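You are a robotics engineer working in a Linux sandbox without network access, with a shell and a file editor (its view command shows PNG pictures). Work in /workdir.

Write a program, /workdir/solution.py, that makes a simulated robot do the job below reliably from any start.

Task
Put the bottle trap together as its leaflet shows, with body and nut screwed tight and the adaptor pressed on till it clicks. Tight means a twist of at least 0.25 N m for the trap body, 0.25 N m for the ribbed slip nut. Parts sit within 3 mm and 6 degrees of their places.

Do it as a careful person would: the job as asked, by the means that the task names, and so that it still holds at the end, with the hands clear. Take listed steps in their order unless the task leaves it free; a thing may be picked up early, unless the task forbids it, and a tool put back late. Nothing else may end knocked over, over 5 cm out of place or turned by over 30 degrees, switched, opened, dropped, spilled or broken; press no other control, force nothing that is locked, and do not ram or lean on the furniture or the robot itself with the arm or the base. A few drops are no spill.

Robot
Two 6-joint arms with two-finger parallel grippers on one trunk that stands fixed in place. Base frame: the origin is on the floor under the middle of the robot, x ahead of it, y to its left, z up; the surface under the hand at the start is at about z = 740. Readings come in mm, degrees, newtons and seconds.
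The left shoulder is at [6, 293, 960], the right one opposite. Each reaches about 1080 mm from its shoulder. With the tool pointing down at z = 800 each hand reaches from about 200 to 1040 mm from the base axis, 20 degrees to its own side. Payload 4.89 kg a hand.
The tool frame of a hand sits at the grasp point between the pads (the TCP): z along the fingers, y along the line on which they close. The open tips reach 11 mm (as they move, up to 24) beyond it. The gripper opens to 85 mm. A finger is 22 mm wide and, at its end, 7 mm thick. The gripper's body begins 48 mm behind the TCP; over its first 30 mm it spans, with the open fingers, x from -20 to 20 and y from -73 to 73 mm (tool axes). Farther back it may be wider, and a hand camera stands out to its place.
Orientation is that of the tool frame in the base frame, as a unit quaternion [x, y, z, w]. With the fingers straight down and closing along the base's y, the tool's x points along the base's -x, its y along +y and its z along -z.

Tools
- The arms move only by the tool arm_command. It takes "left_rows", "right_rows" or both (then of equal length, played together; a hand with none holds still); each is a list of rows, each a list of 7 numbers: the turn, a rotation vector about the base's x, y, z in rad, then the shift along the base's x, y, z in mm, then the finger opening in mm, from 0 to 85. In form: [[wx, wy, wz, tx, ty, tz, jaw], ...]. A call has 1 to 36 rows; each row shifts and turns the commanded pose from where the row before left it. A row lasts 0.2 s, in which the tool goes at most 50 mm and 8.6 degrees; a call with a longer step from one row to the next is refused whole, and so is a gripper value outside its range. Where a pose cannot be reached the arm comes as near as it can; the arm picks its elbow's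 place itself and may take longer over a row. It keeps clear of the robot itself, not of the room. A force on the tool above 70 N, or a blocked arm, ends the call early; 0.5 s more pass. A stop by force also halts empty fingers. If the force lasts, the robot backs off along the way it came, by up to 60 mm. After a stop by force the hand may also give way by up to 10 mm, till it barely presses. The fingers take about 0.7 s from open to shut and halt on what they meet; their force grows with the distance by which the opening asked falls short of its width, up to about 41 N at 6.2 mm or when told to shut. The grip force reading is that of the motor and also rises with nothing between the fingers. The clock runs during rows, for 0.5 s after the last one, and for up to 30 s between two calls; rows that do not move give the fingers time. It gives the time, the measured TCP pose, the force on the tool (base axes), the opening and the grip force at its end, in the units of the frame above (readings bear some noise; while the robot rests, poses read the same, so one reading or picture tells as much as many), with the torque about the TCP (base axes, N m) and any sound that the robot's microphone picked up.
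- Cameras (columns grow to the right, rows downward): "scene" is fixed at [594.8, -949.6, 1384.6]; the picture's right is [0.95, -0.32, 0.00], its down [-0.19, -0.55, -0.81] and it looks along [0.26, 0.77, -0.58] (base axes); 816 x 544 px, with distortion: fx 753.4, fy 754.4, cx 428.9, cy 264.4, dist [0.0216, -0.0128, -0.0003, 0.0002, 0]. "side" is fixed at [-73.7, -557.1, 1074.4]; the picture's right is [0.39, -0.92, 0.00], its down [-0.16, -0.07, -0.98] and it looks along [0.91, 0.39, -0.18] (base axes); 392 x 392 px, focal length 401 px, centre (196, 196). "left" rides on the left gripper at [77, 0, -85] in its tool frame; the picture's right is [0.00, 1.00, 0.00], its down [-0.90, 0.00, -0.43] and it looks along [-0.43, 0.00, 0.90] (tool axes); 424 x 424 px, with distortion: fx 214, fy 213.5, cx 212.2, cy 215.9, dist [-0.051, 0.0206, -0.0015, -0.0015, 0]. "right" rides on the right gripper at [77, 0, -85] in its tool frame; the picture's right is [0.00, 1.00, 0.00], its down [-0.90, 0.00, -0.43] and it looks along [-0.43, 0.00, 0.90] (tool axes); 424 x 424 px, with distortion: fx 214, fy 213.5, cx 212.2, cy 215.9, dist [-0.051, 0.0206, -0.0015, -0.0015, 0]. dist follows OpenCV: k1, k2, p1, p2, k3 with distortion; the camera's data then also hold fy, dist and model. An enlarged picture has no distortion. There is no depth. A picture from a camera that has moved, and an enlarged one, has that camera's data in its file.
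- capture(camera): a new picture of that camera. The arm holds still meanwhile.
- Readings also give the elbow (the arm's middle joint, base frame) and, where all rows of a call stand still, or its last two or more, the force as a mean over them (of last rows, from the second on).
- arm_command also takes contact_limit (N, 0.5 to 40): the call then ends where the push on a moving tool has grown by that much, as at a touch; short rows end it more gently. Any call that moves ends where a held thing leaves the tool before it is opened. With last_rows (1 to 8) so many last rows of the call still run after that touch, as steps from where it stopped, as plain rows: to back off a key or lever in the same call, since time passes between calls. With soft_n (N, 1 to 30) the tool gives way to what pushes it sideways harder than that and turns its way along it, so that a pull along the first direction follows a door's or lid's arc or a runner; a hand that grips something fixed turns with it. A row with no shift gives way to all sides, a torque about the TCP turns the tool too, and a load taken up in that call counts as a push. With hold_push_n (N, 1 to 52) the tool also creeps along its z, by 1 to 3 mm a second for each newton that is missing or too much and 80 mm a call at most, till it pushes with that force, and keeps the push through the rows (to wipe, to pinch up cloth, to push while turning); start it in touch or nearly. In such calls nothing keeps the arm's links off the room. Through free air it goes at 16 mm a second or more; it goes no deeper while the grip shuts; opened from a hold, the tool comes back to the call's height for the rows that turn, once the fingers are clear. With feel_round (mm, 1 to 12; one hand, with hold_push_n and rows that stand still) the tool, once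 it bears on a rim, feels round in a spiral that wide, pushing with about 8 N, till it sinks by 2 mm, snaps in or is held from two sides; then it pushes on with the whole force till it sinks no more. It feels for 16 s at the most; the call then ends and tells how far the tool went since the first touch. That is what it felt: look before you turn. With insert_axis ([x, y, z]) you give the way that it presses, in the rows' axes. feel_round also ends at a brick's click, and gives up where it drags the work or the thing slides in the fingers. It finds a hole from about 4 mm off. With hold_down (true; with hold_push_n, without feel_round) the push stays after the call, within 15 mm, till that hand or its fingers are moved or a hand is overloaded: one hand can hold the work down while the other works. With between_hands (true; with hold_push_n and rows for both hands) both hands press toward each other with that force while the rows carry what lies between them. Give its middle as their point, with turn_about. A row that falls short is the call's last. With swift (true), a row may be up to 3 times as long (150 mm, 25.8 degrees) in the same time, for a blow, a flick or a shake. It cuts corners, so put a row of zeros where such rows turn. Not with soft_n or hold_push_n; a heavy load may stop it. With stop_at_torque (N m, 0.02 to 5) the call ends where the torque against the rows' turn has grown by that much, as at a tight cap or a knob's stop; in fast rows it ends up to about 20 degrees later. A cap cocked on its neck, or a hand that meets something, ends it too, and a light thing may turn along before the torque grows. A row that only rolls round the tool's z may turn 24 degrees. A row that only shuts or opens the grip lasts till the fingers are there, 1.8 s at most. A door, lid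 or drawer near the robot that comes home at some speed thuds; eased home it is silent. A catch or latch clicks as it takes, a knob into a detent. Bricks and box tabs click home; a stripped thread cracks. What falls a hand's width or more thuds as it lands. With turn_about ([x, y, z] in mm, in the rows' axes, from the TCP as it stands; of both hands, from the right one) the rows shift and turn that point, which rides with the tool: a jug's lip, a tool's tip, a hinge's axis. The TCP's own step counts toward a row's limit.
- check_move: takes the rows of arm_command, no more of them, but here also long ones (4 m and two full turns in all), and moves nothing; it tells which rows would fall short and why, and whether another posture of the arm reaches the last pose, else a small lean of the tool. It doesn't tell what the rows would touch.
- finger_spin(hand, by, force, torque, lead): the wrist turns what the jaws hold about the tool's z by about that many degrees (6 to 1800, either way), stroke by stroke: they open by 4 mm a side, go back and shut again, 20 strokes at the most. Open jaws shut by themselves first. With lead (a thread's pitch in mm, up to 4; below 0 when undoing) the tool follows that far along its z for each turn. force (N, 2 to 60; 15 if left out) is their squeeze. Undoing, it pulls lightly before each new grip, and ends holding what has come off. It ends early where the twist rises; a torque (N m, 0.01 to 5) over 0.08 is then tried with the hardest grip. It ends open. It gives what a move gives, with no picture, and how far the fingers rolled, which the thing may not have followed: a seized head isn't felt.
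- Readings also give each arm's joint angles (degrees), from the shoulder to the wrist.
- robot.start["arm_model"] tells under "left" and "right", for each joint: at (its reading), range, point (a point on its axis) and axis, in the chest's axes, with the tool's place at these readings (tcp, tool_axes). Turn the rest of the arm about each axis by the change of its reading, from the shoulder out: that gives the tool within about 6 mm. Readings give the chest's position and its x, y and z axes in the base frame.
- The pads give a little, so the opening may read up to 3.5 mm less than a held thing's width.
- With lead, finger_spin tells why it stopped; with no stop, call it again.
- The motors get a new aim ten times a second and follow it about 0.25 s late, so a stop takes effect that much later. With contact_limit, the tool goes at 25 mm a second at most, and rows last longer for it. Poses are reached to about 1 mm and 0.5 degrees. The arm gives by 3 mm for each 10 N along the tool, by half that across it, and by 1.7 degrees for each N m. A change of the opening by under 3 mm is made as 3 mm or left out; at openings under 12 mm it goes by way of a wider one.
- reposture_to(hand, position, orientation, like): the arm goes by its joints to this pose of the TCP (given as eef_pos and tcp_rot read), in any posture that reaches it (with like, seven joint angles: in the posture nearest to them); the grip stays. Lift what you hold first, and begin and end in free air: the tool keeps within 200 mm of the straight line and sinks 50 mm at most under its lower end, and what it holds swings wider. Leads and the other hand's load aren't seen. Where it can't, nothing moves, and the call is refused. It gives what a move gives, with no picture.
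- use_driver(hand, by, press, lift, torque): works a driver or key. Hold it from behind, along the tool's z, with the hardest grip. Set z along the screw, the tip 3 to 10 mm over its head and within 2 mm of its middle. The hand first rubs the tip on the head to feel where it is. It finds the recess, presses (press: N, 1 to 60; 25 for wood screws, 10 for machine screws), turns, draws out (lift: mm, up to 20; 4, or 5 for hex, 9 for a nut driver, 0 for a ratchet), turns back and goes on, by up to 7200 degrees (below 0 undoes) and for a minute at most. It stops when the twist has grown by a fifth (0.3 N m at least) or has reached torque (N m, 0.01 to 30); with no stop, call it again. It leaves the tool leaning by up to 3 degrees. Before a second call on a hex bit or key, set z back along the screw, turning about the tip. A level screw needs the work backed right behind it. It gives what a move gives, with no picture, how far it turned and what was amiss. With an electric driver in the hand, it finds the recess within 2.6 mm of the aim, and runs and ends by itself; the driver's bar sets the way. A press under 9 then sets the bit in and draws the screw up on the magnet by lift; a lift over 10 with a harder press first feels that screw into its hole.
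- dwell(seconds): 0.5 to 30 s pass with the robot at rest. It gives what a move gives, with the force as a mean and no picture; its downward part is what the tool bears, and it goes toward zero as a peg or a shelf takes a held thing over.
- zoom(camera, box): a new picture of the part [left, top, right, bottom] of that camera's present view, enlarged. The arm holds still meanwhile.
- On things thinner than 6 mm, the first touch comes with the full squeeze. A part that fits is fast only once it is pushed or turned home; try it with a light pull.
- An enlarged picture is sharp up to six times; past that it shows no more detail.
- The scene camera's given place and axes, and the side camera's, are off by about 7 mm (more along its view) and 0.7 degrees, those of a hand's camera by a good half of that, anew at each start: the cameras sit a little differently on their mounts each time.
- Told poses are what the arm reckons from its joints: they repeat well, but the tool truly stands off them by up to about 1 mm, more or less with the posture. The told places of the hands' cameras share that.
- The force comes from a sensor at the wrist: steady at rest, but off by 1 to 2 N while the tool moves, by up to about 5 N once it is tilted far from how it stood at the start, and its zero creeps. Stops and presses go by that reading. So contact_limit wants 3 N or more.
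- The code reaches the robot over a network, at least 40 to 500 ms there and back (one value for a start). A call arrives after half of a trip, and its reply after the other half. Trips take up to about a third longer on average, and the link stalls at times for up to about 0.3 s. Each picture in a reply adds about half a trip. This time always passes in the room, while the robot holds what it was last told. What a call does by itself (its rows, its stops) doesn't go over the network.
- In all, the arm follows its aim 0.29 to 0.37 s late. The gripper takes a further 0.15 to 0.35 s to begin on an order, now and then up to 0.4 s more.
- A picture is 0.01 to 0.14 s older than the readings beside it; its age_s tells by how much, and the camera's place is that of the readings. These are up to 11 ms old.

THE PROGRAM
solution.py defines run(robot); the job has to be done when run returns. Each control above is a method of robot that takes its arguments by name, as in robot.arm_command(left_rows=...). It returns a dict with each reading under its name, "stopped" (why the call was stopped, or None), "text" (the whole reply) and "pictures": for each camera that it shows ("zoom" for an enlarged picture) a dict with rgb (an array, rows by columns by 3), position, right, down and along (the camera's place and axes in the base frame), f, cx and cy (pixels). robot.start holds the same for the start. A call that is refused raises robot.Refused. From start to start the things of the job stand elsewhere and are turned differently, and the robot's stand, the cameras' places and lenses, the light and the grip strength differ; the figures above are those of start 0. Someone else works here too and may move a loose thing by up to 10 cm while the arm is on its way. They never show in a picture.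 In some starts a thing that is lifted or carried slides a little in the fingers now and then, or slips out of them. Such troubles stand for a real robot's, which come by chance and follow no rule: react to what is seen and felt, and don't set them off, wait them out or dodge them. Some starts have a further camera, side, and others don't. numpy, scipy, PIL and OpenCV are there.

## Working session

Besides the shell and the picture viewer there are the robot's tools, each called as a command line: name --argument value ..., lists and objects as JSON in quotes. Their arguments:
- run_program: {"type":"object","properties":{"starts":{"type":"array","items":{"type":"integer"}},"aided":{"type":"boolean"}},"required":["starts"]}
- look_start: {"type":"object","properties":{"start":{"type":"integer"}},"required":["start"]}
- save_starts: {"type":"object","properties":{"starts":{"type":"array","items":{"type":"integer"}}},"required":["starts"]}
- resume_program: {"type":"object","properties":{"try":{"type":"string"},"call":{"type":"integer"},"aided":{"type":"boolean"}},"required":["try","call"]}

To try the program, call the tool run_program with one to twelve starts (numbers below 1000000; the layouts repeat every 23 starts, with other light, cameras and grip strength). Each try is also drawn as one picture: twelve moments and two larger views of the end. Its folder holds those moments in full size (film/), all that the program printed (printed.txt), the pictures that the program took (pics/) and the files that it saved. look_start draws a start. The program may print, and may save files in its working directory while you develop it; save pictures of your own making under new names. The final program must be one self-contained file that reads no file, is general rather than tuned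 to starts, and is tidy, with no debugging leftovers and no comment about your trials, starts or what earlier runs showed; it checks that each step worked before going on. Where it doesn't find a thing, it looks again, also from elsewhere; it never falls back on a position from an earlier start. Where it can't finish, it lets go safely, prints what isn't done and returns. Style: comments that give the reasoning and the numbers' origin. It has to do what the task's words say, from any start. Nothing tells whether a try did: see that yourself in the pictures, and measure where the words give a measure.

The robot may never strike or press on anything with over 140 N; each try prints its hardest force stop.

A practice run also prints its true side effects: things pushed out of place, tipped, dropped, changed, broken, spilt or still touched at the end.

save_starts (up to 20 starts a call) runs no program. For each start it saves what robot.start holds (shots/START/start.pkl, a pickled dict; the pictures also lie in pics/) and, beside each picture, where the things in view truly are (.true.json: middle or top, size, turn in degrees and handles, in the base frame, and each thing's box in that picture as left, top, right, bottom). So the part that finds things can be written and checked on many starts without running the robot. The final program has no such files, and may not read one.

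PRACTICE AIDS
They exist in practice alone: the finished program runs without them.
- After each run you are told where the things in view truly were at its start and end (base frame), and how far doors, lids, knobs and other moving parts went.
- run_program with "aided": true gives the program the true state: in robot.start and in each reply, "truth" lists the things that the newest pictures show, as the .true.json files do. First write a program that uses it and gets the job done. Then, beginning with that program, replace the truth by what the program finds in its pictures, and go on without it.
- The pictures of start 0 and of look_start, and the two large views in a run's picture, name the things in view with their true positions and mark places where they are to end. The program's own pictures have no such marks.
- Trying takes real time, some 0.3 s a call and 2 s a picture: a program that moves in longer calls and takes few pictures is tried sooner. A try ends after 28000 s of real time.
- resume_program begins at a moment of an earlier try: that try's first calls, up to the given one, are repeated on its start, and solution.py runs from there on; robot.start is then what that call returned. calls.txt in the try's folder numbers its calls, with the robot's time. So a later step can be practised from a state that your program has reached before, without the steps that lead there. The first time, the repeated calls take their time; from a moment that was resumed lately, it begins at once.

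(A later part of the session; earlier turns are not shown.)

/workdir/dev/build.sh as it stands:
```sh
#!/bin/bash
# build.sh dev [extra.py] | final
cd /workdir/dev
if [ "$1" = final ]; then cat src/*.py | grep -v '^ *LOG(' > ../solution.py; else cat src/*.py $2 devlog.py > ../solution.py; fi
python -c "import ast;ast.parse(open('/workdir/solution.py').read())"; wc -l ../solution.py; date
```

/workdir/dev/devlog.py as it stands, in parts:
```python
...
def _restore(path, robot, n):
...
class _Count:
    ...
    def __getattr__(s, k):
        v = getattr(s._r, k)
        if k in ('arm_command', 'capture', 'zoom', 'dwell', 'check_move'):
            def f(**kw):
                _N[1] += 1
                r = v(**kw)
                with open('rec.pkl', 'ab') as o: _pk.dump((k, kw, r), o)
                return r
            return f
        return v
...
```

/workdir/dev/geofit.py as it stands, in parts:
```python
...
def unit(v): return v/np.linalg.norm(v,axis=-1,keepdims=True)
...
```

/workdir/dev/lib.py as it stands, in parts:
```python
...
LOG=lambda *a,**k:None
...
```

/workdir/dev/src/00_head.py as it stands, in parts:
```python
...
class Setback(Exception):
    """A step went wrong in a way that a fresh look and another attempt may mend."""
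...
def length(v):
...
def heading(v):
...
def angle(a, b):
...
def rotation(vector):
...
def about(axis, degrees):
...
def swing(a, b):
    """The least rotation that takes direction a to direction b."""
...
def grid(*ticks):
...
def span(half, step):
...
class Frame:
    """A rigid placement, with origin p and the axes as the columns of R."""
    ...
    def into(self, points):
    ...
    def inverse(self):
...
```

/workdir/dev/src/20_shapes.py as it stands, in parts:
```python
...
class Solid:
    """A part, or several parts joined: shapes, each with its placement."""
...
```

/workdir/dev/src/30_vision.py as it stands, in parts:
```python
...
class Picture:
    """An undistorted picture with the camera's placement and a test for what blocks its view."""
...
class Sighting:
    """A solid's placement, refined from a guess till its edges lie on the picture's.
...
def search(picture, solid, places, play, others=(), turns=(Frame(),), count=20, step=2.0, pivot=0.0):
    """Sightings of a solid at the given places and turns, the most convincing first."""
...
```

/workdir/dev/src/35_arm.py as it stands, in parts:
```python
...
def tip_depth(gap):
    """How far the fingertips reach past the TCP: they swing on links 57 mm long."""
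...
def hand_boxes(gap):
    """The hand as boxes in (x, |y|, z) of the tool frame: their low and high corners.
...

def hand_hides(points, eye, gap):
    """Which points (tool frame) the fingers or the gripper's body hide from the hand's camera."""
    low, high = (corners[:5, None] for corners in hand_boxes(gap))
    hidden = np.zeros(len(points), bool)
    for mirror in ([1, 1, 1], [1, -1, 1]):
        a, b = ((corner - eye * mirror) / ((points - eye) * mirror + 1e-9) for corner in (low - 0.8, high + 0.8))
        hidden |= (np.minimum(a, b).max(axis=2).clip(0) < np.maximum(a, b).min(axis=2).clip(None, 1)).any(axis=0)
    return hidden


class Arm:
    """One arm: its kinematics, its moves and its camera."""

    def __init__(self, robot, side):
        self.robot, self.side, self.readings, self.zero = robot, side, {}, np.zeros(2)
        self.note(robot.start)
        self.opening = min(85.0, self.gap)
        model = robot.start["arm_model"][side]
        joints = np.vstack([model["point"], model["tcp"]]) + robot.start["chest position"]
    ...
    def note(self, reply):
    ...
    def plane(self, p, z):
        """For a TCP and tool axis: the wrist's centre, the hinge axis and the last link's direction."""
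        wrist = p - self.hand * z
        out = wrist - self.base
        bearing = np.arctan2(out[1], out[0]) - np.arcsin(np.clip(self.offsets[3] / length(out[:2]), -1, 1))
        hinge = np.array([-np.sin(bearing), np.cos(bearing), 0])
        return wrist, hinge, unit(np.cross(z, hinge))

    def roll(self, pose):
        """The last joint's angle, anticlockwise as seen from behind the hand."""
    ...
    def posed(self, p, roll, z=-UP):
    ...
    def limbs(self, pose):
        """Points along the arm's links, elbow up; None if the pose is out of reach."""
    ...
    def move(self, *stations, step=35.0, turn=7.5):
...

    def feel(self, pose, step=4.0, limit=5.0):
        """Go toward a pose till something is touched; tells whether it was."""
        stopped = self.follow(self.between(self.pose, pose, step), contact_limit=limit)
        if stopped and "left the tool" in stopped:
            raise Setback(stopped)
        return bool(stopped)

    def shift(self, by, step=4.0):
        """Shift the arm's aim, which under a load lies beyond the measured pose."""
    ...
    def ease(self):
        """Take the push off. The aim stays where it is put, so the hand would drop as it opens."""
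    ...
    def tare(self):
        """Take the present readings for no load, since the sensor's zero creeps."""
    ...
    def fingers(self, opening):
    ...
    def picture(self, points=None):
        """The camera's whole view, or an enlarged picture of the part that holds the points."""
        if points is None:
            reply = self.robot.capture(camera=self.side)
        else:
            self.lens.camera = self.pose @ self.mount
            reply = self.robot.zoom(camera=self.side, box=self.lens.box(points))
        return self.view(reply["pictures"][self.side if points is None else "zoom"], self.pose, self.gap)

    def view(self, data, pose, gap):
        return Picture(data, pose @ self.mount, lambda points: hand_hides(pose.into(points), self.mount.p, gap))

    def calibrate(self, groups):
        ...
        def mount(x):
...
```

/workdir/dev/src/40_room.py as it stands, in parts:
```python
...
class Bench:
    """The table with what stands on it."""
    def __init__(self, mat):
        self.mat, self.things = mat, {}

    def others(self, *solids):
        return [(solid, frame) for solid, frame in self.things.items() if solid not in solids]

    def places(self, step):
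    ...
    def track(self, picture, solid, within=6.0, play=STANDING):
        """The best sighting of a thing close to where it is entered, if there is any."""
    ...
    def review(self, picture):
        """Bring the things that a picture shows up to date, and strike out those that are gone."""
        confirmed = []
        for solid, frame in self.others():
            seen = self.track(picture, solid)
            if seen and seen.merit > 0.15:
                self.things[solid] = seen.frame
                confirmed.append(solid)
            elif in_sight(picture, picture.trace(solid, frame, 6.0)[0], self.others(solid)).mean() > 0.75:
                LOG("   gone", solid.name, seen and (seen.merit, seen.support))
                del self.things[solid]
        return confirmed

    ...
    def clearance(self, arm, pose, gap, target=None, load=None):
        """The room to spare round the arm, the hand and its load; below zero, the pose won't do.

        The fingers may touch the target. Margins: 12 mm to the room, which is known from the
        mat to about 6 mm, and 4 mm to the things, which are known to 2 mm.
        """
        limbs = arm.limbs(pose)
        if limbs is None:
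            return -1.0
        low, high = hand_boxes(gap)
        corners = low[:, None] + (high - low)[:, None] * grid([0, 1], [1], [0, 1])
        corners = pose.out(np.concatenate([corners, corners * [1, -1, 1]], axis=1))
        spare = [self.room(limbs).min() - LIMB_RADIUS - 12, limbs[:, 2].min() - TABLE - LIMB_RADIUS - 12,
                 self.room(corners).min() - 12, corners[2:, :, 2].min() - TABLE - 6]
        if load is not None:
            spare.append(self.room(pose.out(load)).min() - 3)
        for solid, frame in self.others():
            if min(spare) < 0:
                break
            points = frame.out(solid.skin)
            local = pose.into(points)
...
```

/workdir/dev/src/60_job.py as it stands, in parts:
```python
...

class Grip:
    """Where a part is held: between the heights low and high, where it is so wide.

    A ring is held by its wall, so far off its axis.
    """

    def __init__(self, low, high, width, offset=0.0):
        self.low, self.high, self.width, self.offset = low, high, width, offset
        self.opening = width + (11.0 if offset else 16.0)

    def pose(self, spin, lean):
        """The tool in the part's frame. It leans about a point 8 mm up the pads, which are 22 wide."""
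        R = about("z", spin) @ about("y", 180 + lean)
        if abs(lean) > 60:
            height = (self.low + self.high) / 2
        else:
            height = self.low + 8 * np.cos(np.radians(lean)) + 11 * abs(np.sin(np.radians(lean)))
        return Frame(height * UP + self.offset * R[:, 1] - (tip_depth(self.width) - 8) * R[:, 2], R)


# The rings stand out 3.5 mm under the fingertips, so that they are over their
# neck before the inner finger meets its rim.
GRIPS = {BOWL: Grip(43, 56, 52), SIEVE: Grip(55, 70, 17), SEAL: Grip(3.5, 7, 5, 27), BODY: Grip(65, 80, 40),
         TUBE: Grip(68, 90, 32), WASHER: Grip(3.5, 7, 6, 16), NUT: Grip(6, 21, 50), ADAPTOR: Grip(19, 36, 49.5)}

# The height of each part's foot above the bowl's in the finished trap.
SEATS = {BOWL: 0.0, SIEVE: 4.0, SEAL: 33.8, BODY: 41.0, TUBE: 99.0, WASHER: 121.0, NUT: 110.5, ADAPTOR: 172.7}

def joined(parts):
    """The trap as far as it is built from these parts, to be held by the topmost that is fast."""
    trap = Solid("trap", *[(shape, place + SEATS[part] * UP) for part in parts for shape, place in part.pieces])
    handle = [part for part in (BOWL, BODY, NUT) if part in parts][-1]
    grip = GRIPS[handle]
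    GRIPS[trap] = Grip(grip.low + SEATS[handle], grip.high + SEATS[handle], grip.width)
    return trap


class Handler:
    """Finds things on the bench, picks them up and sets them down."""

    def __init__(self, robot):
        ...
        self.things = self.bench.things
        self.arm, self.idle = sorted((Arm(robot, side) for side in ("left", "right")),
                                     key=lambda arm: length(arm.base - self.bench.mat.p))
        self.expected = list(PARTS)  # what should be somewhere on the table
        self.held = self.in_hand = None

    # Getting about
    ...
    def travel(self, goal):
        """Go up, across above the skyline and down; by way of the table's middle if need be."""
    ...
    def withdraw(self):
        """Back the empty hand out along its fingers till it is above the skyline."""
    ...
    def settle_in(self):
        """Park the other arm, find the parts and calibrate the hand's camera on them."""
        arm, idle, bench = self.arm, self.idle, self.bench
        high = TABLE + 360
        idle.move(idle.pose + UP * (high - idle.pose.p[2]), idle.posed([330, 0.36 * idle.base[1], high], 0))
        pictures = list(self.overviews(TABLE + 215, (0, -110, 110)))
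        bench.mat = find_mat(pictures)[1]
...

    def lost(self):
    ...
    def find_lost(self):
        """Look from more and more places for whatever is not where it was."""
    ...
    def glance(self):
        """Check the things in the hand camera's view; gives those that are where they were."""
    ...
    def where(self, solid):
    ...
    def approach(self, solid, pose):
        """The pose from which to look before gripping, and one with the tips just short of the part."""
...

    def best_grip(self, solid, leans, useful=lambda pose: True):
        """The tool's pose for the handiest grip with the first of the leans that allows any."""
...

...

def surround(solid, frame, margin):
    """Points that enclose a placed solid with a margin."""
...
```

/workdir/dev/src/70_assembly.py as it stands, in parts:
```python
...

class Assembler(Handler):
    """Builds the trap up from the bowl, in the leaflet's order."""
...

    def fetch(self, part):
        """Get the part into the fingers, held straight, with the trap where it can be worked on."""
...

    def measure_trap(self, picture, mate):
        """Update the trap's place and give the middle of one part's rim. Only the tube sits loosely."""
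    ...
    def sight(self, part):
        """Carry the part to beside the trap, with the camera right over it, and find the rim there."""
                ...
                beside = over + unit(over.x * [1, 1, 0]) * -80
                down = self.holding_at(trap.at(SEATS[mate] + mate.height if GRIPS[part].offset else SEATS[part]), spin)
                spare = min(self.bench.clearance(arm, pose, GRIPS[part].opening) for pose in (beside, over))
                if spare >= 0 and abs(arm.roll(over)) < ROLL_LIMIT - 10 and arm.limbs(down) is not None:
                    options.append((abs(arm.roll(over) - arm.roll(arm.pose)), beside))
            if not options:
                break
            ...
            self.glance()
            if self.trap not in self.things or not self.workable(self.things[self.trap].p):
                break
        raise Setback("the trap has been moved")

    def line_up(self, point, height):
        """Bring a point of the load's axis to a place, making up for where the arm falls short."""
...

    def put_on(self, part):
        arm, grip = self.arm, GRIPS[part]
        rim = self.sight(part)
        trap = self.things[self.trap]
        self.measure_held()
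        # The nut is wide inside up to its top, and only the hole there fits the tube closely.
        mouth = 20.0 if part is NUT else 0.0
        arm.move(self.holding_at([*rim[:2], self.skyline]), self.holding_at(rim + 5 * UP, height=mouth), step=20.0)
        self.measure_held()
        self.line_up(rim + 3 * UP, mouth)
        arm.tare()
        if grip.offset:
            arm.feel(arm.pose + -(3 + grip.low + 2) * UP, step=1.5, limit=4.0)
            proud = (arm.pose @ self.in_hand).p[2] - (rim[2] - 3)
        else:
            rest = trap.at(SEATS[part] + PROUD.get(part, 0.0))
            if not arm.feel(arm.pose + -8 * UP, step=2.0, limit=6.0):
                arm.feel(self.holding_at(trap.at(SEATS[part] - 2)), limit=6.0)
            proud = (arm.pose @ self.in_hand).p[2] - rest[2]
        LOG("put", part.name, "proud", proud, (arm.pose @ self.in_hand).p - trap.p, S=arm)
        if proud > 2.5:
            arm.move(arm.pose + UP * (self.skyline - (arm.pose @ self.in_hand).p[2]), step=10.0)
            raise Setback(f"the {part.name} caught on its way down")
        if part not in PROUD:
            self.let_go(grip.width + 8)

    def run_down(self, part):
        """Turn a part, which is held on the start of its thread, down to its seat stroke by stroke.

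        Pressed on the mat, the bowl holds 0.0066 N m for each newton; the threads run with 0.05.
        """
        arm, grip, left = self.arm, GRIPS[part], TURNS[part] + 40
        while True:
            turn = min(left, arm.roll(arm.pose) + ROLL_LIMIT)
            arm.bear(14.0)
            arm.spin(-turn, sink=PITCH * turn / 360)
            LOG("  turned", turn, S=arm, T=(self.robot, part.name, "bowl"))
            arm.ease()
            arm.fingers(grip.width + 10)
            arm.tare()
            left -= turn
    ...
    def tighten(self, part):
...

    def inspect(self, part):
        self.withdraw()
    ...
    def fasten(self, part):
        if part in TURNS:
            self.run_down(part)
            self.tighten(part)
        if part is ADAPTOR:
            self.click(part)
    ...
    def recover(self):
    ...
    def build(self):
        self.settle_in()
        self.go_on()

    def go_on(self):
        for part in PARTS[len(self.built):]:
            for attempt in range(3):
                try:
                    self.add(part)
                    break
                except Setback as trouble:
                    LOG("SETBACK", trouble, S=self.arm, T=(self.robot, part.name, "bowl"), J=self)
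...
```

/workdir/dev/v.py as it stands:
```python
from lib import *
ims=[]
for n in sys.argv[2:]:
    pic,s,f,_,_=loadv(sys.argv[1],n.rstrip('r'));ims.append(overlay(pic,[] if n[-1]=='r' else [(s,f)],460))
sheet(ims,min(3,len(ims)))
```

View /workdir/dev/m1.png

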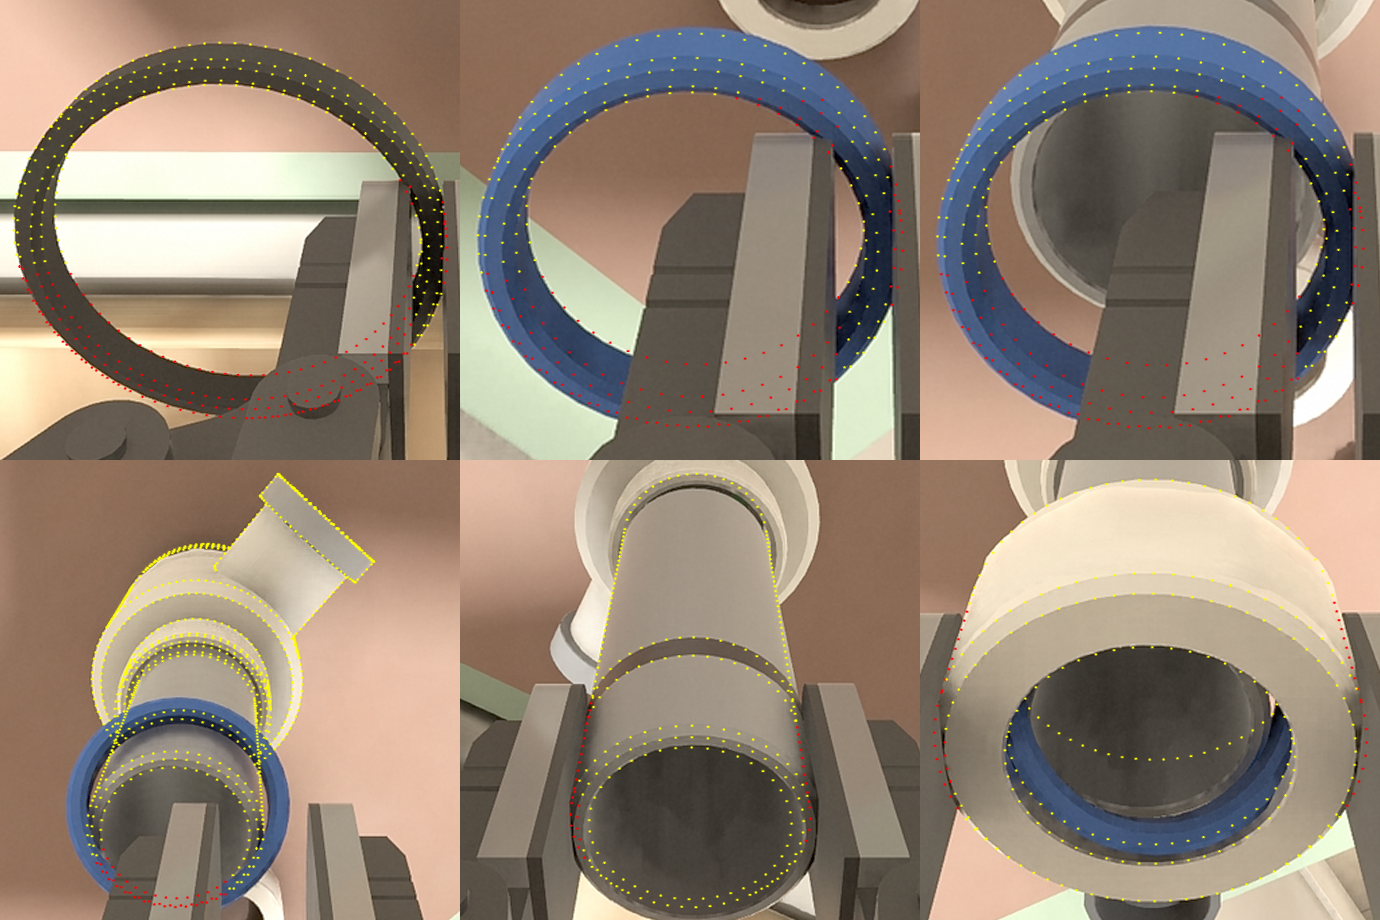

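```bash
cd /workdir/dev && ls ../runs/017_start3/state*
cat > x1.py <<'E'

def run(robot):
    j = _restore('/workdir/runs/017_start3/state140_5.pkl', robot, 5); arm = j.arm
    def hover(off, op):
        f = j.things[WASHER]; p = arm.posed(f.p + UP * (3.5 + 24.2), 99); p = p + off * p.y
        arm.opening = 40; j.travel(p + 80 * UP)
        pic = arm.picture(surround(WASHER, f, 10)); s = j.bench.track(pic, WASHER, 10.); LOG('table', s.merit, s.support, V=(pic, s))
        j.things[WASHER] = s.frame; p = p + (s.frame.p - f.p) * [1, 1, 0]
        arm.opening = op; arm.move(p + 8 * UP); arm.feel(p + -6 * UP, step=2.); arm.shift(3.5 * UP); LOG('at', p.into(arm.pose.p), S=arm)
        return arm.pose.inverse() @ s.frame, arm.pose
    def see(tag, ih):
        f = arm.pose @ ih; pic = arm.picture(surround(WASHER, f, 6))
        s = Sighting(pic, WASHER, f, np.array([4, 4, 4, 5, 5, 5.]), pivot=5, reaches=(4, 3, 1.2, .5))
        LOG(tag, s.support, (arm.pose.inverse() @ s.frame).p, ih.p, np.degrees(s.frame.z @ arm.pose.R)[:2], S=arm, V=(pic, s), T=(robot, 'washer'))
    for off, op, gs in ((0, 0, 10.), (0, 0, 12.), (15, 17, 7.), (15, 17, 5.)):
        ih, p = hover(off, op)
        arm.fingers(gs); arm.move(arm.pose + 30 * UP, step=10.); see('%s %s' % (off, gs), ih)
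        arm.move(p, step=8.); arm.fingers(op); arm.move(p + 30 * UP)
E
./build.sh dev x1.py
```

```text
../runs/017_start3/state113_4.pkl
../runs/017_start3/state124_4.pkl
../runs/017_start3/state125_4.pkl
../runs/017_start3/state137_4.pkl
../runs/017_start3/state13_1.pkl
../runs/017_start3/state140_5.pkl
../runs/017_start3/state155_5.pkl
../runs/017_start3/state158_6.pkl
../runs/017_start3/state175_6.pkl
../runs/017_start3/state176_6.pkl
../runs/017_start3/state187_6.pkl
../runs/017_start3/state225_7.pkl
../runs/017_start3/state242_7.pkl
../runs/017_start3/state28_1.pkl
../runs/017_start3/state31_2.pkl
../runs/017_start3/state49_2.pkl
../runs/017_start3/state52_3.pkl
../runs/017_start3/state69_3.pkl
1438 ../solution.py
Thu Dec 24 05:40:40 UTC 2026
```

resume_program --try "runs/017_start3" --call 140 --aided true

```text
start 3: the program ran to its end; ended at 300 s after 48 calls; force stops 0; side effects: none; picture: runs/018_start3/film.png
truly, at the start (base frame, mm): trap bowl middle [814.0, -380.0, 768.0], turned -127.0 degrees; scrap sieve middle [911.0, -442.0, 775.0], turned -134.0 degrees; bowl seal middle [938.0, -325.0, 743.0], turned -95.0 degrees; inlet tube middle [806.0, -488.0, 785.0], turned -128.0 degrees; tube washer middle [906.0, -195.0, 743.0], turned 132.0 degrees; trap body middle [642.0, -314.0, 780.0], turned -14.0 degrees; ribbed slip nut middle [809.0, -239.0, 752.0], turned -28.0 degrees; waste adaptor middle [762.0, -179.0, 758.0], turned -63.0 degrees; hand towel middle [445.0, -703.0, 760.0], its own corners [[540.0, -741.0, 741.0], [509.0, -649.0, 741.0], [290.0, -704.0, 741.0], [461.0, -685.0, 768.0]], 24% lying open; wooden linen tray middle [643.0, -601.0, 751.0], turned -135.0 degrees
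truly, at the end (base frame, mm): trap bowl middle [813.0, -375.0, 768.0], turned 122.0 degrees; scrap sieve middle [813.0, -374.0, 779.0], turned 115.0 degrees; bowl seal middle [813.0, -375.0, 777.0], turned 150.0 degrees; inlet tube middle [813.0, -374.0, 884.0], turned -113.0 degrees; tube washer middle [907.0, -195.0, 743.0], turned 135.0 degrees; trap body middle [804.0, -386.0, 821.0], turned -131.0 degrees; ribbed slip nut middle [809.0, -239.0, 752.0], turned -28.0 degrees; waste adaptor middle [762.0, -179.0, 758.0], turned -63.0 degrees; leaflet middle [1101.0, -573.0, 873.0], turned -135.0 degrees
```

```bash
cd /workdir; R=$(ls -d runs/*|tail -1); cat $R/log.txt | cut -c1-260; cd dev; python v.py ../$R 1 2 4 6 8
```

```text
table 0.80 0.81 v1
at [0.28 0.44 2.29] | #5 t241 z765.4 F[-0.7, 0, 0.4] Tz0.01 g0.0/23  
0 10.0 0.04 [-1.4 -0.4 24.86] [-0.41 -0.35 25.34] [ 0.15 -0.17] | #8 t244 z795.4 F[-0.9, -0.1, 0.2] Tz-0.02 g9.9/0   v2 {washer [906, -195] y132.0 t0 [740, 747]}
table 0.79 0.81 v3
at [0.42 0.34 2.16] | #17 t258 z765.6 F[-0.7, 0.3, 0.5] Tz-0.01 g0.0/27  
0 12.0 0.82 [-0.11 -0.06 25.57] [-0.42 -0.34 25.47] [ 0.28 -0.14] | #20 t261 z795.8 F[-0.6, 0, 0.1] Tz-0.01 g11.5/0   v4 {washer [905, -195] y134.0 t0 [770, 777]}
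table 0.74 0.75 v5
at [-0.09 -0.4 2.83] | #29 t275 z765.0 F[-0.7, -0.2, 0.3] Tz0.00 g16.8/0  
15 7.0 0.81 [ -1.28 -15.95 25.44] [ 0.25 -14.59 24.89] [-0.07 0.76] | #32 t278 z795.3 F[-0.7, 0.3, -0.1] Tz-0.03 g6.4/1   v6 {washer [906, -195] y135.0 t2 [771, 779]}
table 0.75 0.76 v7
at [-0.06 -0.07 0.42] | #41 t292 z767.4 F[-0.5, 0.3, 0] Tz-0.02 g17.3/0  
15 5.0 0.54 [ -0.34 -14.18 26.59] [ -0.01 -14.9 27.32] [0.02 0.33] | #44 t295 z797.8 F[-0.8, 0.1, 0.1] Tz-0.02 g6.1/4   v8 {washer [907, -195] y135.0 t3 [770, 780]}
cpu 1.95
```

View /workdir/dev/m1.png

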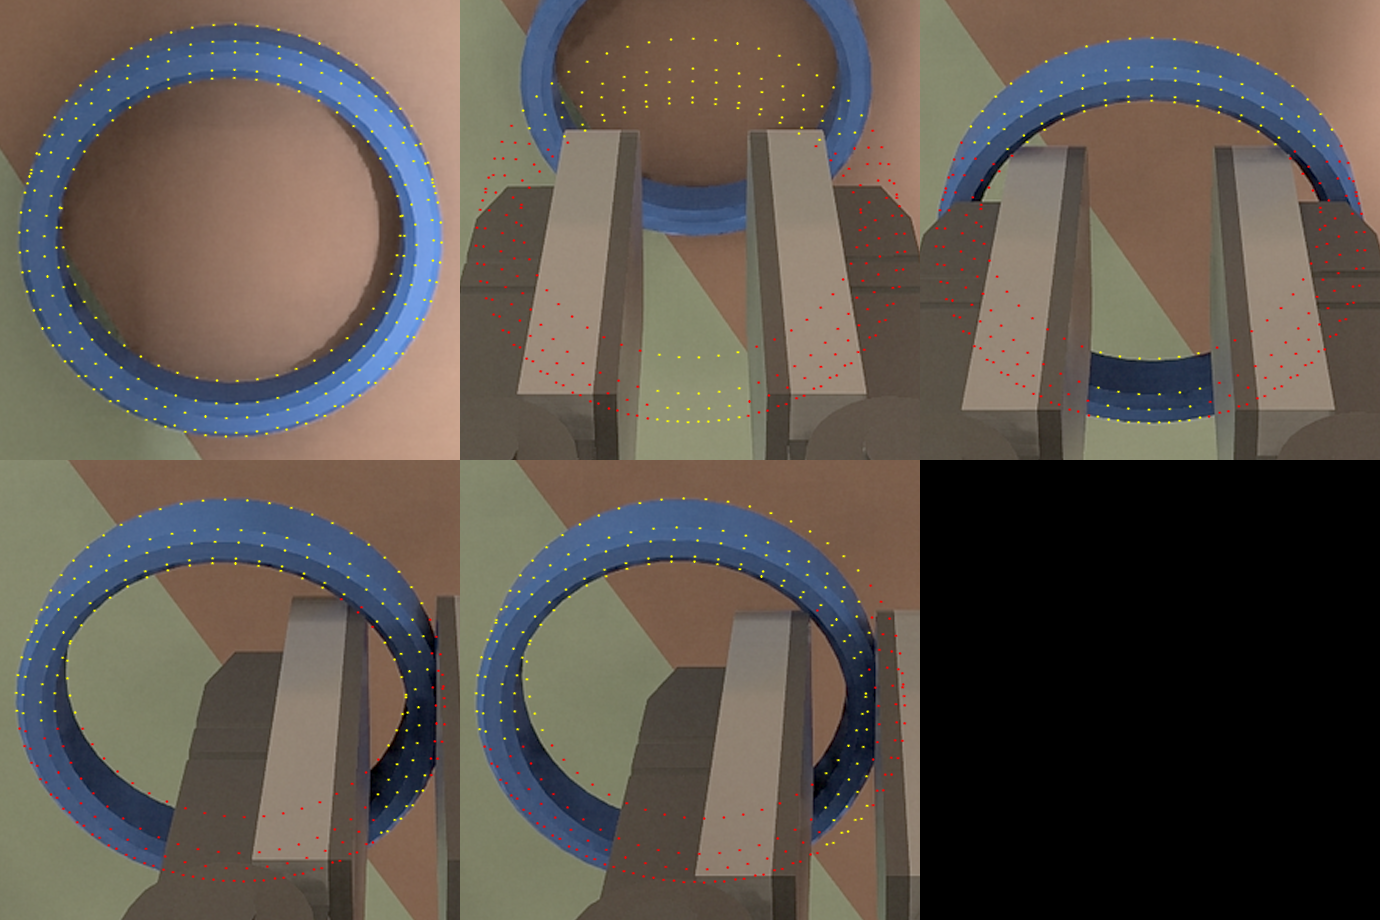

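```bash
cd /workdir/dev && cat > ed.py <<'E'
def sub(f,a,b):
    import glob
    f=glob.glob(f'/workdir/dev/src/{f}*')[0] if f[0].isdigit() else f
    s=open(f).read(); assert s.count(a)==1,(f,a,s.count(a)); open(f,'w').write(s.replace(a,b))
def cut(f,a,b,new):
    """replace from marker a up to (not including) marker b (None: end)"""
    import glob
    f=glob.glob(f'/workdir/dev/src/{f}*')[0]
    s=open(f).read(); assert s.count(a)==1,(a,s.count(a)); i=s.index(a); j=s.index(b,i+1) if b else len(s)
    open(f,'w').write(s[:i]+new+s[j:])
E
cp -r src src_old1; python - <<'E'
from ed import *
cut('35','def hand_hides','class Arm','''class Hand:
    """A hand as something that is in the way or in the view, like a Solid."""

    radius, reach, height = 0.0, 220.0, 0.0

    def __init__(self, gap):
        self.low, self.high = hand_boxes(gap)
        half = np.vstack([grid(*(np.linspace(a, b, int((b - a) / 14) + 2) for a, b in zip(low, high)))
                          for low, high in zip(self.low, self.high)])
        self.skin = np.vstack([half, half * [1, -1, 1]])

    def hides(self, points, eye):
        apart = length(eye - eye.clip(self.low, self.high)) > 5  # A camera doesn't see its own housing.
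        hidden = np.zeros(len(points), bool)
        for mirror in ([1, 1, 1], [1, -1, 1]):
            a, b = ((corner[apart, None] - eye * mirror) / ((points - eye) * mirror + 1e-9)
                    for corner in (self.low - 0.8, self.high + 0.8))
            hidden |= (np.minimum(a, b).max(axis=2).clip(0) < np.maximum(a, b).min(axis=2).clip(None, 1)).any(axis=0)
        return hidden


''')
sub('35','''        return self.view(reply["pictures"][self.side if points is None else "zoom"], self.pose, self.gap)

    def view(self, data, pose, gap):
        return Picture(data, pose @ self.mount, lambda points: hand_hides(pose.into(points), self.mount.p, gap))
''','''        pose, hand, eye = self.pose, Hand(self.gap), self.mount.p
        return Picture(reply["pictures"][self.side if points is None else "zoom"], pose @ self.mount,
                       lambda points: hand.hides(pose.into(points), eye))
''')
sub('35','return wrist, hinge, unit(np.cross(z, hinge))','return wrist, hinge, unit(np.cross(z, hinge)) * np.sign(self.readings["joint angles"][5])')
sub('35','''    def feel(self, pose''','''    def settle(self, pose):
        """Make up for the millimetre by which a move falls short. A short move overshoots by 0.25."""
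        for _ in range(3):
            miss = pose.p - self.pose.p
            if length(miss * [1, 1, 0.5]) > 0.35:
                self.shift(miss - 0.25 * unit(miss))

    def flip_wrist(self, p):
        """Point the hand ahead with its camera on top, for which the last joint lacks the range as it is."""
        R = about("z", 180) @ about("y", -90)
        self.note(self.robot.reposture_to(
            hand=self.side, position=list(map(float, p)), orientation=Rotation.from_matrix(R).as_quat().tolist(),
            like=[0, -10, 0, 120, 20, -90, 0]))

    def feel(self, pose''')
sub('35','R = about("z", 180) @ about("y", -90)','R = about("z", 180) @ about("y", -90)')
sub('40','''        self.mat, self.things = mat, {}

    def others(self, *solids):
        return [(solid, frame) for solid, frame in self.things.items() if solid not in solids]
''','''        self.mat, self.things, self.hands = mat, {}, []

    def others(self, *solids):
        return [(solid, frame) for solid, frame in self.things.items() if solid not in solids] + self.hands
''')
sub('40','''        for solid, frame in self.others():
            seen = self.track''','''        for solid, frame in list(self.things.items()):
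            seen = self.track''')
sub('40','corners[2:, :, 2].min() - TABLE - 6]','corners[2:, :, 2].min() - TABLE - 6]')
cut('60','class Grip','# The height of each part','''class Grip:
    """Where a part is held: between the heights low and high, with the fingers so far apart."""

    def __init__(self, low, high, width, inside=False):
        self.low, self.high, self.width, self.inside = low, high, width, inside
        self.loose, self.tight = (width - 10.0, width + 2.5) if inside else (width + 16.0, 0.0)

    def pose(self, spin, lean):
        """The tool in the part's frame. It leans about a point up the pads, which are 22 wide."""
        R, up = about("z", spin) @ about("y", 180 + lean), 0.0 if self.inside else 8.0
        if abs(lean) > 60:
            height = (self.low + self.high) / 2
        else:
            height = self.low + up * np.cos(np.radians(lean)) + 11 * abs(np.sin(np.radians(lean)))
        return Frame(height * UP - (tip_depth(self.width) - up) * R[:, 2], R)


# A pinch makes the soft rings oval; on the fingers' four outer corners they stay
# round and centre themselves. They stand out 3 mm under the tips, so that they
# are over their neck before the tips meet its rim.
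GRIPS = {BOWL: Grip(43, 56, 52), SIEVE: Grip(55, 70, 17), SEAL: Grip(3, 7, 34.5, inside=True),
         BODY: Grip(65, 80, 40), TUBE: Grip(68, 90, 32), WASHER: Grip(3, 7, 10.7, inside=True),
         NUT: Grip(6, 21, 50), ADAPTOR: Grip(19, 36, 49.5)}

''')
sub('60','self.arm, self.idle = sorted','self.arm, self.helper = sorted')
sub('60','''                                     key=lambda arm: length(arm.base''','''                                       key=lambda arm: length(arm.base''')
sub('60','''        arm, idle, bench = self.arm, self.idle, self.bench
        high = TABLE + 360
        idle.move(idle.pose + UP * (high - idle.pose.p[2]), idle.posed([330, 0.36 * idle.base[1], high], 0))
''','''        arm, helper, bench = self.arm, self.helper, self.bench
        high = TABLE + 360
        helper.move(helper.pose + UP * (high - helper.pose.p[2]), helper.posed([450, helper.base[1], high], 0))
        helper.flip_wrist([560, helper.base[1], high])
        LOG("flipped", helper.readings["joint angles"], helper.pose.R, helper.roll(helper.pose))
''')
cut('60','    def best_grip','def surround','''    def grips(self, solid, leans):
        """The tool's poses for the three handiest grips at each lean."""
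        arm, grip, frame = self.arm, GRIPS[solid], self.where(solid)
        for lean in leans:
            options = []
            for spin, signed in grid(range(0, 360, 15), sorted({lean, -lean})):
                pose = frame @ grip.pose(spin, signed)
                spare = self.bench.clearance(arm, pose, grip.loose, solid) if pose.z[2] < -0.45 else -1
                if spare >= 0 and abs(arm.roll(pose)) < ROLL_LIMIT - 6:
                    spare = min(spare, self.spare([pose, self.approach(solid, pose)[0]], grip.loose, solid))
                    if spare >= 0:
                        options.append((abs(arm.roll(pose) - arm.roll(arm.pose)) / 20 - min(spare, 20), pose))
            yield from (pose for _, pose in sorted(options, key=lambda option: option[0])[:3])

    def reach_for(self, solid, pose):
        """Bring the fingers to a grip, after a look whether all is still where it was."""
        arm, grip, planned = self.arm, GRIPS[solid], self.things[solid]
        arm.opening = max(grip.loose, 45.0)  # Narrower, the fingers hide the part.
        self.travel(self.approach(solid, pose)[0])
        if solid not in self.glance() or self.lost():
            if self.things.get(solid) is planned:
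                del self.things[solid]
            raise Setback("something has been moved")
        pose += (self.things[solid].at(grip.low) - planned.at(grip.low)) * [1, 1, 0]
        if self.spare([arm.pose, pose], grip.loose, solid) < -2:
            raise Setback(f"the way to the {solid.name} is not clear")
        arm.opening = grip.loose
        arm.move(self.approach(solid, pose)[1], step=25.0)
        if arm.feel(pose) and length(arm.pose.p - pose.p) > 2:
            del self.things[solid]
            raise Setback(f"the fingers met something on their way to the {solid.name}")
        arm.settle(pose)
        LOG("at", solid.name, pose.into(arm.pose.p), "lean", angle(pose.z, -UP), "roll", arm.roll(pose), S=arm)

    def pick(self, solid, pose):
        arm = self.arm
        self.reach_for(solid, pose)
        arm.fingers(GRIPS[solid].tight)
        self.held, self.in_hand = solid, arm.pose.inverse() @ self.things.pop(solid)
        self.check_hold()
        arm.move(arm.pose + 8 * UP, step=4.0)

    def check_hold(self):
        if abs(self.arm.gap - GRIPS[self.held].width) > 4:
            raise Setback(f"the {self.held.name} is not between the fingers as it should be")

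    def measure_held(self):
        """See how the load sits in the fingers, in which it may have slid or swivelled."""
        self.check_hold()
        tool, solid, grip = self.arm.pose, self.held, GRIPS[self.held]
        frame, pivot = tool @ self.in_hand, (grip.low + grip.high) / 2
        picture = self.arm.picture(surround(solid, frame, 8))
        swivels = [rotation(np.radians(a) * tool.y) @ frame.R for a in span(24, 4.0)]
        places = frame.at(pivot) + grid(span(8, 1.5), span(2, 1.5), np.arange(-4.5, 13, 1.5)) @ tool.R.T
        found = search(picture, solid, places, np.array([3, 3, 3, 5, 5, 5]), turns=[
            Frame(-pivot * R[:, 2], R) for R in swivels], count=3, step=1.5, pivot=pivot)
        unmoved = Sighting(picture, solid, frame, np.array([1, 1, 1, 2, 2, 5]), pivot=pivot)
        seen = max(found + [unmoved], key=lambda sighting: sighting.support + 0.04 * (sighting is unmoved))
        LOG("   held", solid.name, seen.support, unmoved.support, "moved", (seen.frame.p - frame.p) @ tool.R, "axis", np.degrees(seen.frame.z @ tool.R)[:2], V=(picture, seen))
        if seen.support < 0.35:
            raise Setback(f"the {solid.name} does not show in the fingers")
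        self.in_hand = tool.inverse() @ seen.frame

    # Setting down

    def holding_at(self, point, spin=0.0, height=0.0):
        """The tool's pose with the load upright and the point of its axis at that height in a place."""
        tool = self.arm.pose
        R = about("z", spin) @ swing(tool.R @ self.in_hand.z, UP) @ tool.R
        return Frame(point - R @ self.in_hand.at(height), R)

    def let_go(self):
        self.arm.fingers(GRIPS[self.held].loose)
        self.held = None

    def workable(self, p):
        """Whether the hand can turn right round over a place, and reach the finished trap's top."""
        local = self.bench.mat.into(p)[:2]
        return ((local > TABLE_FROM + 40).all() and self.bench.room(p + 200 * UP) > 118 and self.bench.room(p) > 50
                and all(Bench(self.bench.mat).clearance(self.arm, self.arm.posed(p + height * UP, 0), 60) >= 0
                        for height in (120, 260)))

    def free_spots(self, solid):
        """Workable places for a thing, the best first: roomy, and then close to where it is."""
        spots = np.array([p for p in self.bench.places(20.0) if self.workable(p)])
        now = self.things[solid].p if solid in self.things else self.arm.pose.p
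        taken = [(frame.at(other.height / 2), other.reach) for other, frame in self.things.items() if other is not solid]
        room = np.min([length((spots - p)[:, :2]) - reach for p, reach in taken + self.reserved], axis=0) - solid.reach
        order = np.argsort(length(spots - now) / 10 - room.clip(None, 45))
        return spots[order[room[order] > 8]]

    def set_down(self, spots):
        """Stand the load upright on the first spot that will do, carrying it low where the way is clear."""
        arm, solid = self.arm, self.held
        self.measure_held()
        for spot in spots:
            poses = [self.holding_at(spot + 8 * UP, spin) for spin in range(0, 360, 20)]
            for pose in sorted(poses, key=lambda pose: abs(arm.roll(pose) - arm.roll(arm.pose)) + 2 * angle(pose.z, arm.pose.z)):
                way = [pose + 100 * UP, pose + -8 * UP, pose + -100 * pose.z]
                if self.spare(way, GRIPS[solid].loose) < 3 or self.spare(way[1::-1], arm.gap, load=self.load) < 3:
                    continue
                if (arm.pose @ self.in_hand).tilt < 10 and self.spare([arm.pose, pose], arm.gap, load=self.load) >= 0:
                    arm.move(pose, step=20.0)
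                else:
                    self.travel(pose + 12 * UP)
                self.measure_held()
                arm.move(self.holding_at(spot + 5 * UP))
                arm.feel(self.holding_at(spot - 2 * UP), step=2.0)
                frame = arm.pose @ self.in_hand
                LOG("set down", solid.name, frame.p, frame.tilt, S=arm)
                self.let_go()
                self.things[solid] = Frame([*frame.p[:2], TABLE], swing(frame.z, UP) @ frame.R)
                return self.withdraw()
        raise Setback(f"there is no place to set the {solid.name} down")

    def drag(self, ring, pose, spots):
        """Draw a ring over the table to a spot, if one can be reached: leaning fingers cannot lift it."""
        frame, gap = self.things[ring], GRIPS[ring].loose
        for spot in spots:
            goal = pose + (spot - frame.p)
            if self.spare([pose, goal, goal + -100 * pose.z], gap, ring, pose.into(frame.out(ring.skin))) >= 0:
                self.reach_for(ring, pose)
                self.arm.move(goal + -UP, step=12.0)
                self.things[ring] = Frame(spot, frame.R)
                self.withdraw()
                self.glance()
                return True
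        return False

    def rehome(self, solid, spots=None):
        """Move a thing to a free spot; if it cannot be got at, move its nearest neighbour instead."""
        place = self.where(solid).p
        loose = [thing for thing in self.things if thing is not self.expected[0] or not self.bench.hands]
        for thing in sorted(loose, key=lambda thing: length(self.things[thing].p - place))[:3]:
            goals = spots if thing is solid and spots else self.free_spots(thing)
            for pose in self.grips(thing, range(0, 57, 8)):
                LOG("rehome", thing.name)
                if not GRIPS[thing].inside:
                    self.pick(thing, pose)
                    return self.set_down(goals)
                if self.drag(thing, pose, goals):
                    return
        raise Setback(f"the {solid.name} is out of the hand's reach")


''')
sub('60','''        self.held = self.in_hand = None
''','''        self.reserved = []  # places to be kept free, each with its radius
        self.held = self.in_hand = None
''')
cut('60','def joined','class Handler','''def joined(parts):
    """The trap as far as it is built from these parts."""
    return Solid("trap", *[(shape, place + SEATS[part] * UP) for part in parts for shape, place in part.pieces])


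''')
cut('70','PROUD = ','class Assembler','''PROUD = {BODY: 6.0, NUT: 4.5, ADAPTOR: 5.0}
PITCH = 2.5
# The helper holds the bowl under its flange with the hand nearly level, so that it is clear of the
# outlet's sweep. Its wrist then needs to be beyond the table's edge: the bowl stands at this x of the mat.
DOCK_X = -155.0
DOCK_ROOM = 66.0  # what the outlet sweeps, with a margin


''')
cut('70','    def fetch','    def measure_trap','''    def holding_pose(self, place):
        """The helper's pose for a bowl: tips 7 mm past its axis, between the table and the flange."""
        way = unit(self.bench.mat.x + unit((place - self.helper.base) * [1, 1, 0]))
        return Frame(place - 14 * way + 16.5 * UP, about("z", heading(way) + 180) @ about("y", -100))

    def choose_dock(self):
        """The place for the bowl that needs the least clearing, and the things that crowd it."""
        options, bowl = [], self.where(BOWL).p
        places = self.bench.mat.out(grid([DOCK_X], span(135, 9.0), [0]))
        if length(places - bowl).min() < 8:
            places = np.vstack([bowl, places])
        for place in places:
            if self.workable(place) and self.helper.limbs(self.holding_pose(place)) is not None:
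                room = {solid: length((frame.out(solid.skin) - place)[:, :2]).min() - DOCK_ROOM
                        for solid, frame in self.bench.others(BOWL)}
                crowd = [solid for solid in room if room[solid] < 0]
                options.append((100 * len(crowd) - min(15, *room.values()) + min(length(place - bowl), 2) * 20
                                + length(place - bowl) / 30, place, crowd))
        if not options:
            raise Setback("there is no place that both hands reach")
        return min(options, key=lambda option: option[0])[1:]

    def dock(self):
        """Stand the bowl by the table's edge and have the helper hold it there."""
        for _ in range(6):
            self.find_lost()
            place, crowd = self.choose_dock()
            LOG("dock", place, [solid.name for solid in crowd])
            self.reserved = [(place, DOCK_ROOM + 10)]
            if crowd:
                self.rehome(crowd[0])
            elif length(place - self.things[BOWL].p) > 1:
                self.rehome(BOWL, [place])
            elif BOWL in self.glance():
                return self.hold_bowl()
        raise Setback("the bowl does not get to the table's edge")

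    def hold_bowl(self):
        helper, pose = self.helper, self.holding_pose(self.things[BOWL].p)
        before = pose + -70 * pose.z
        helper.opening = 70.0
        helper.move(before + 150 * UP + -60 * pose.z, before)
        helper.feel(pose + UP, limit=8.0)
        helper.settle(pose)
        LOG("helper", pose.into(helper.pose.p), helper.readings["joint angles"], S=helper)
        helper.fingers(0.0)
        LOG("helper", S=helper, T=(self.robot, "bowl"))
        if abs(helper.gap - GRIPS[BOWL].width) > 3:
            helper.fingers(70.0)
            helper.move(before, before + -100 * pose.z)
            raise Setback("the helper did not get hold of the bowl")
        self.bench.hands = [(Hand(helper.gap), helper.pose)]

    def fetch(self, part):
        """Get the part into the fingers, held straight."""
        for _ in range(5):
            self.find_lost()
            if part is BODY and length(self.where(TUBE).p - self.where(self.trap).p) < DOCK_ROOM + TUBE.radius - 2:
                self.rehome(TUBE)  # It is tall enough for the outlet to sweep it over.
                continue
            for pose in self.grips(part, [0]):
                return self.pick(part, pose)
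            self.rehome(part)
        raise Setback(f"the {part.name} cannot be gripped straight")

''')
sub('70','''                down = self.holding_at(trap.at(SEATS[mate] + mate.height if GRIPS[part].offset else SEATS[part]), spin)
                spare = min(self.bench.clearance(arm, pose, GRIPS[part].opening) for pose in (beside, over))
                if spare >= 0 and abs(arm.roll(over)) < ROLL_LIMIT - 10 and arm.limbs(down) is not None:
                    options.append((abs(arm.roll(over) - arm.roll(arm.pose)), beside))
''','''                down = self.holding_at(trap.at(SEATS[mate] + mate.height if GRIPS[part].inside else SEATS[part]), spin)
                spare = min(self.bench.clearance(arm, pose, arm.gap + 16, self.trap, self.load) for pose in (beside, over, down))
                if spare >= 0 and abs(arm.roll(over)) < ROLL_LIMIT - 10:
                    options.append((abs(arm.roll(over) - arm.roll(arm.pose)) / 10 - min(spare, 15), beside))
''')
sub('70','''            if self.trap not in self.things or not self.workable(self.things[self.trap].p):
''','''            if self.trap not in self.things:
''')
cut('70','    def line_up','    def inspect','''    def put_on(self, part):
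        arm, grip = self.arm, GRIPS[part]
        rim = self.sight(part)
        trap = self.things[self.trap]
        self.measure_held()
        # The nut is wide inside up to its top, and only the hole there fits the tube closely.
        mouth = 20.0 if part is NUT else 0.0
        arm.move(self.holding_at([*rim[:2], self.skyline]), self.holding_at(rim + 3 * UP, height=mouth), step=20.0)
        self.measure_held()
        if (arm.pose @ self.in_hand).tilt > 1:
            arm.move(self.holding_at(rim + 3 * UP, height=mouth))
        arm.settle(arm.pose + (rim + 3 * UP - (arm.pose @ self.in_hand).at(mouth)))
        LOG("   miss", rim + 3 * UP - (arm.pose @ self.in_hand).at(mouth), (arm.pose @ self.in_hand).tilt)
        arm.tare()
        rest = rim[2] - grip.low if grip.inside else TABLE + SEATS[part] + PROUD.get(part, 0.0)
        if not arm.feel(arm.pose + -7 * UP, step=2.0, limit=6.0) and not grip.inside:
            arm.feel(self.holding_at(trap.at(SEATS[part] - 2)), limit=6.0)
        proud = (arm.pose @ self.in_hand).p[2] - rest
        LOG("put", part.name, "proud", proud, (arm.pose @ self.in_hand).p - trap.p, S=arm)
        if proud > 2.5:
            arm.move(arm.pose + UP * (self.skyline - (arm.pose @ self.in_hand).p[2]), step=10.0)
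            raise Setback(f"the {part.name} caught on its way down")
        if part not in PROUD:
            self.let_go()

    def screw(self, part):
        arm = self.arm
        for _ in range(2):
            reply = arm.reply = arm.note(self.robot.finger_spin(hand=arm.side, by=1000, force=25, torque=0.4, lead=PITCH))
            LOG("spin", [line for line in reply["text"].split("\\n") if not line.startswith(("left_", "right_", "chest"))], arm.roll(arm.pose), S=arm, T=(self.robot, part.name, "bowl"))
        arm.opening = arm.gap
        self.held = None

    def click(self, part):
        arm = self.arm
        for k in range(9):
            arm.shift(-8 * UP, 2.0)
            LOG("  push", (arm.pose @ self.in_hand).p[2], S=arm)
            if arm.push > 36 or "heard" in arm.reply:
                break
        arm.ease()
        self.let_go()

''')
sub('70','''        if part in TURNS:
            self.run_down(part)
            self.tighten(part)
''','''        if part in (BODY, NUT):
            self.screw(part)
''')
sub('70','''        self.settle_in()
        self.go_on()
''','''        self.settle_in()
        LOG("STATE", J=self)
        for _ in range(4):
            try:
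                self.dock()
                return self.go_on()
            except Setback as trouble:
                LOG("SETBACK", trouble, S=self.arm, T=(self.robot, "bowl"), J=self)
                self.recover()
''')
sub('devlog.py',"'dwell', 'check_move')","'dwell', 'check_move', 'finger_spin', 'reposture_to')")
E
cat t_plan.py; python -c "
from lib import *
R = about('z', 180) @ about('y', -90);print(R)"
```

```text
from lib import *
for s in range(23):
    d,th=load(s if s!=19 else 19);T=truths(th)
    if len(T)<8: print(s,'short');continue
    j=Assembler(Fake(d));j.things.update(T);t=time.time();o=[]
    if not j.workable(T[BOWL].p):
        sp=j.free_spots(BOWL)[0];g=j.best_grip(BOWL,(0,8,16,24,32,40,48,56));o.append('BOWL lean %s ->%.0f'%(g and round(angle(g.z,-UP)),min(length(f.p-sp) for _,f in j.bench.others(BOWL))));j.things[BOWL]=Frame(sp)
    for part in PARTS[1:]:
        if part is BODY and length(j.things[TUBE].p-j.things[j.trap].p)<85:o.append('tube near')
        g=j.best_grip(part,(0,8,16,24,32,40,48,56))
        if not g or angle(g.z,-UP)>1:
            sp=j.free_spots(part)[0];j.things[part]=Frame(sp);o.append('%s %s%s'%(part.name,g and (round(angle(g.z,-UP)),round(j.arm.roll(g))),'' if j.best_grip(part,[0]) else ' STILL'))
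        del j.things[part];j.built.append(part);j.expected.remove(part);f=j.things.pop(j.trap);j.expected[0]=joined(j.built);j.things[j.trap]=f
    print(s,j.arm.side,o,'%.1f'%(time.time()-t))
[[-0. -0.  1.]
 [ 0. -1. -0.]
 [ 1.  0.  0.]]
```

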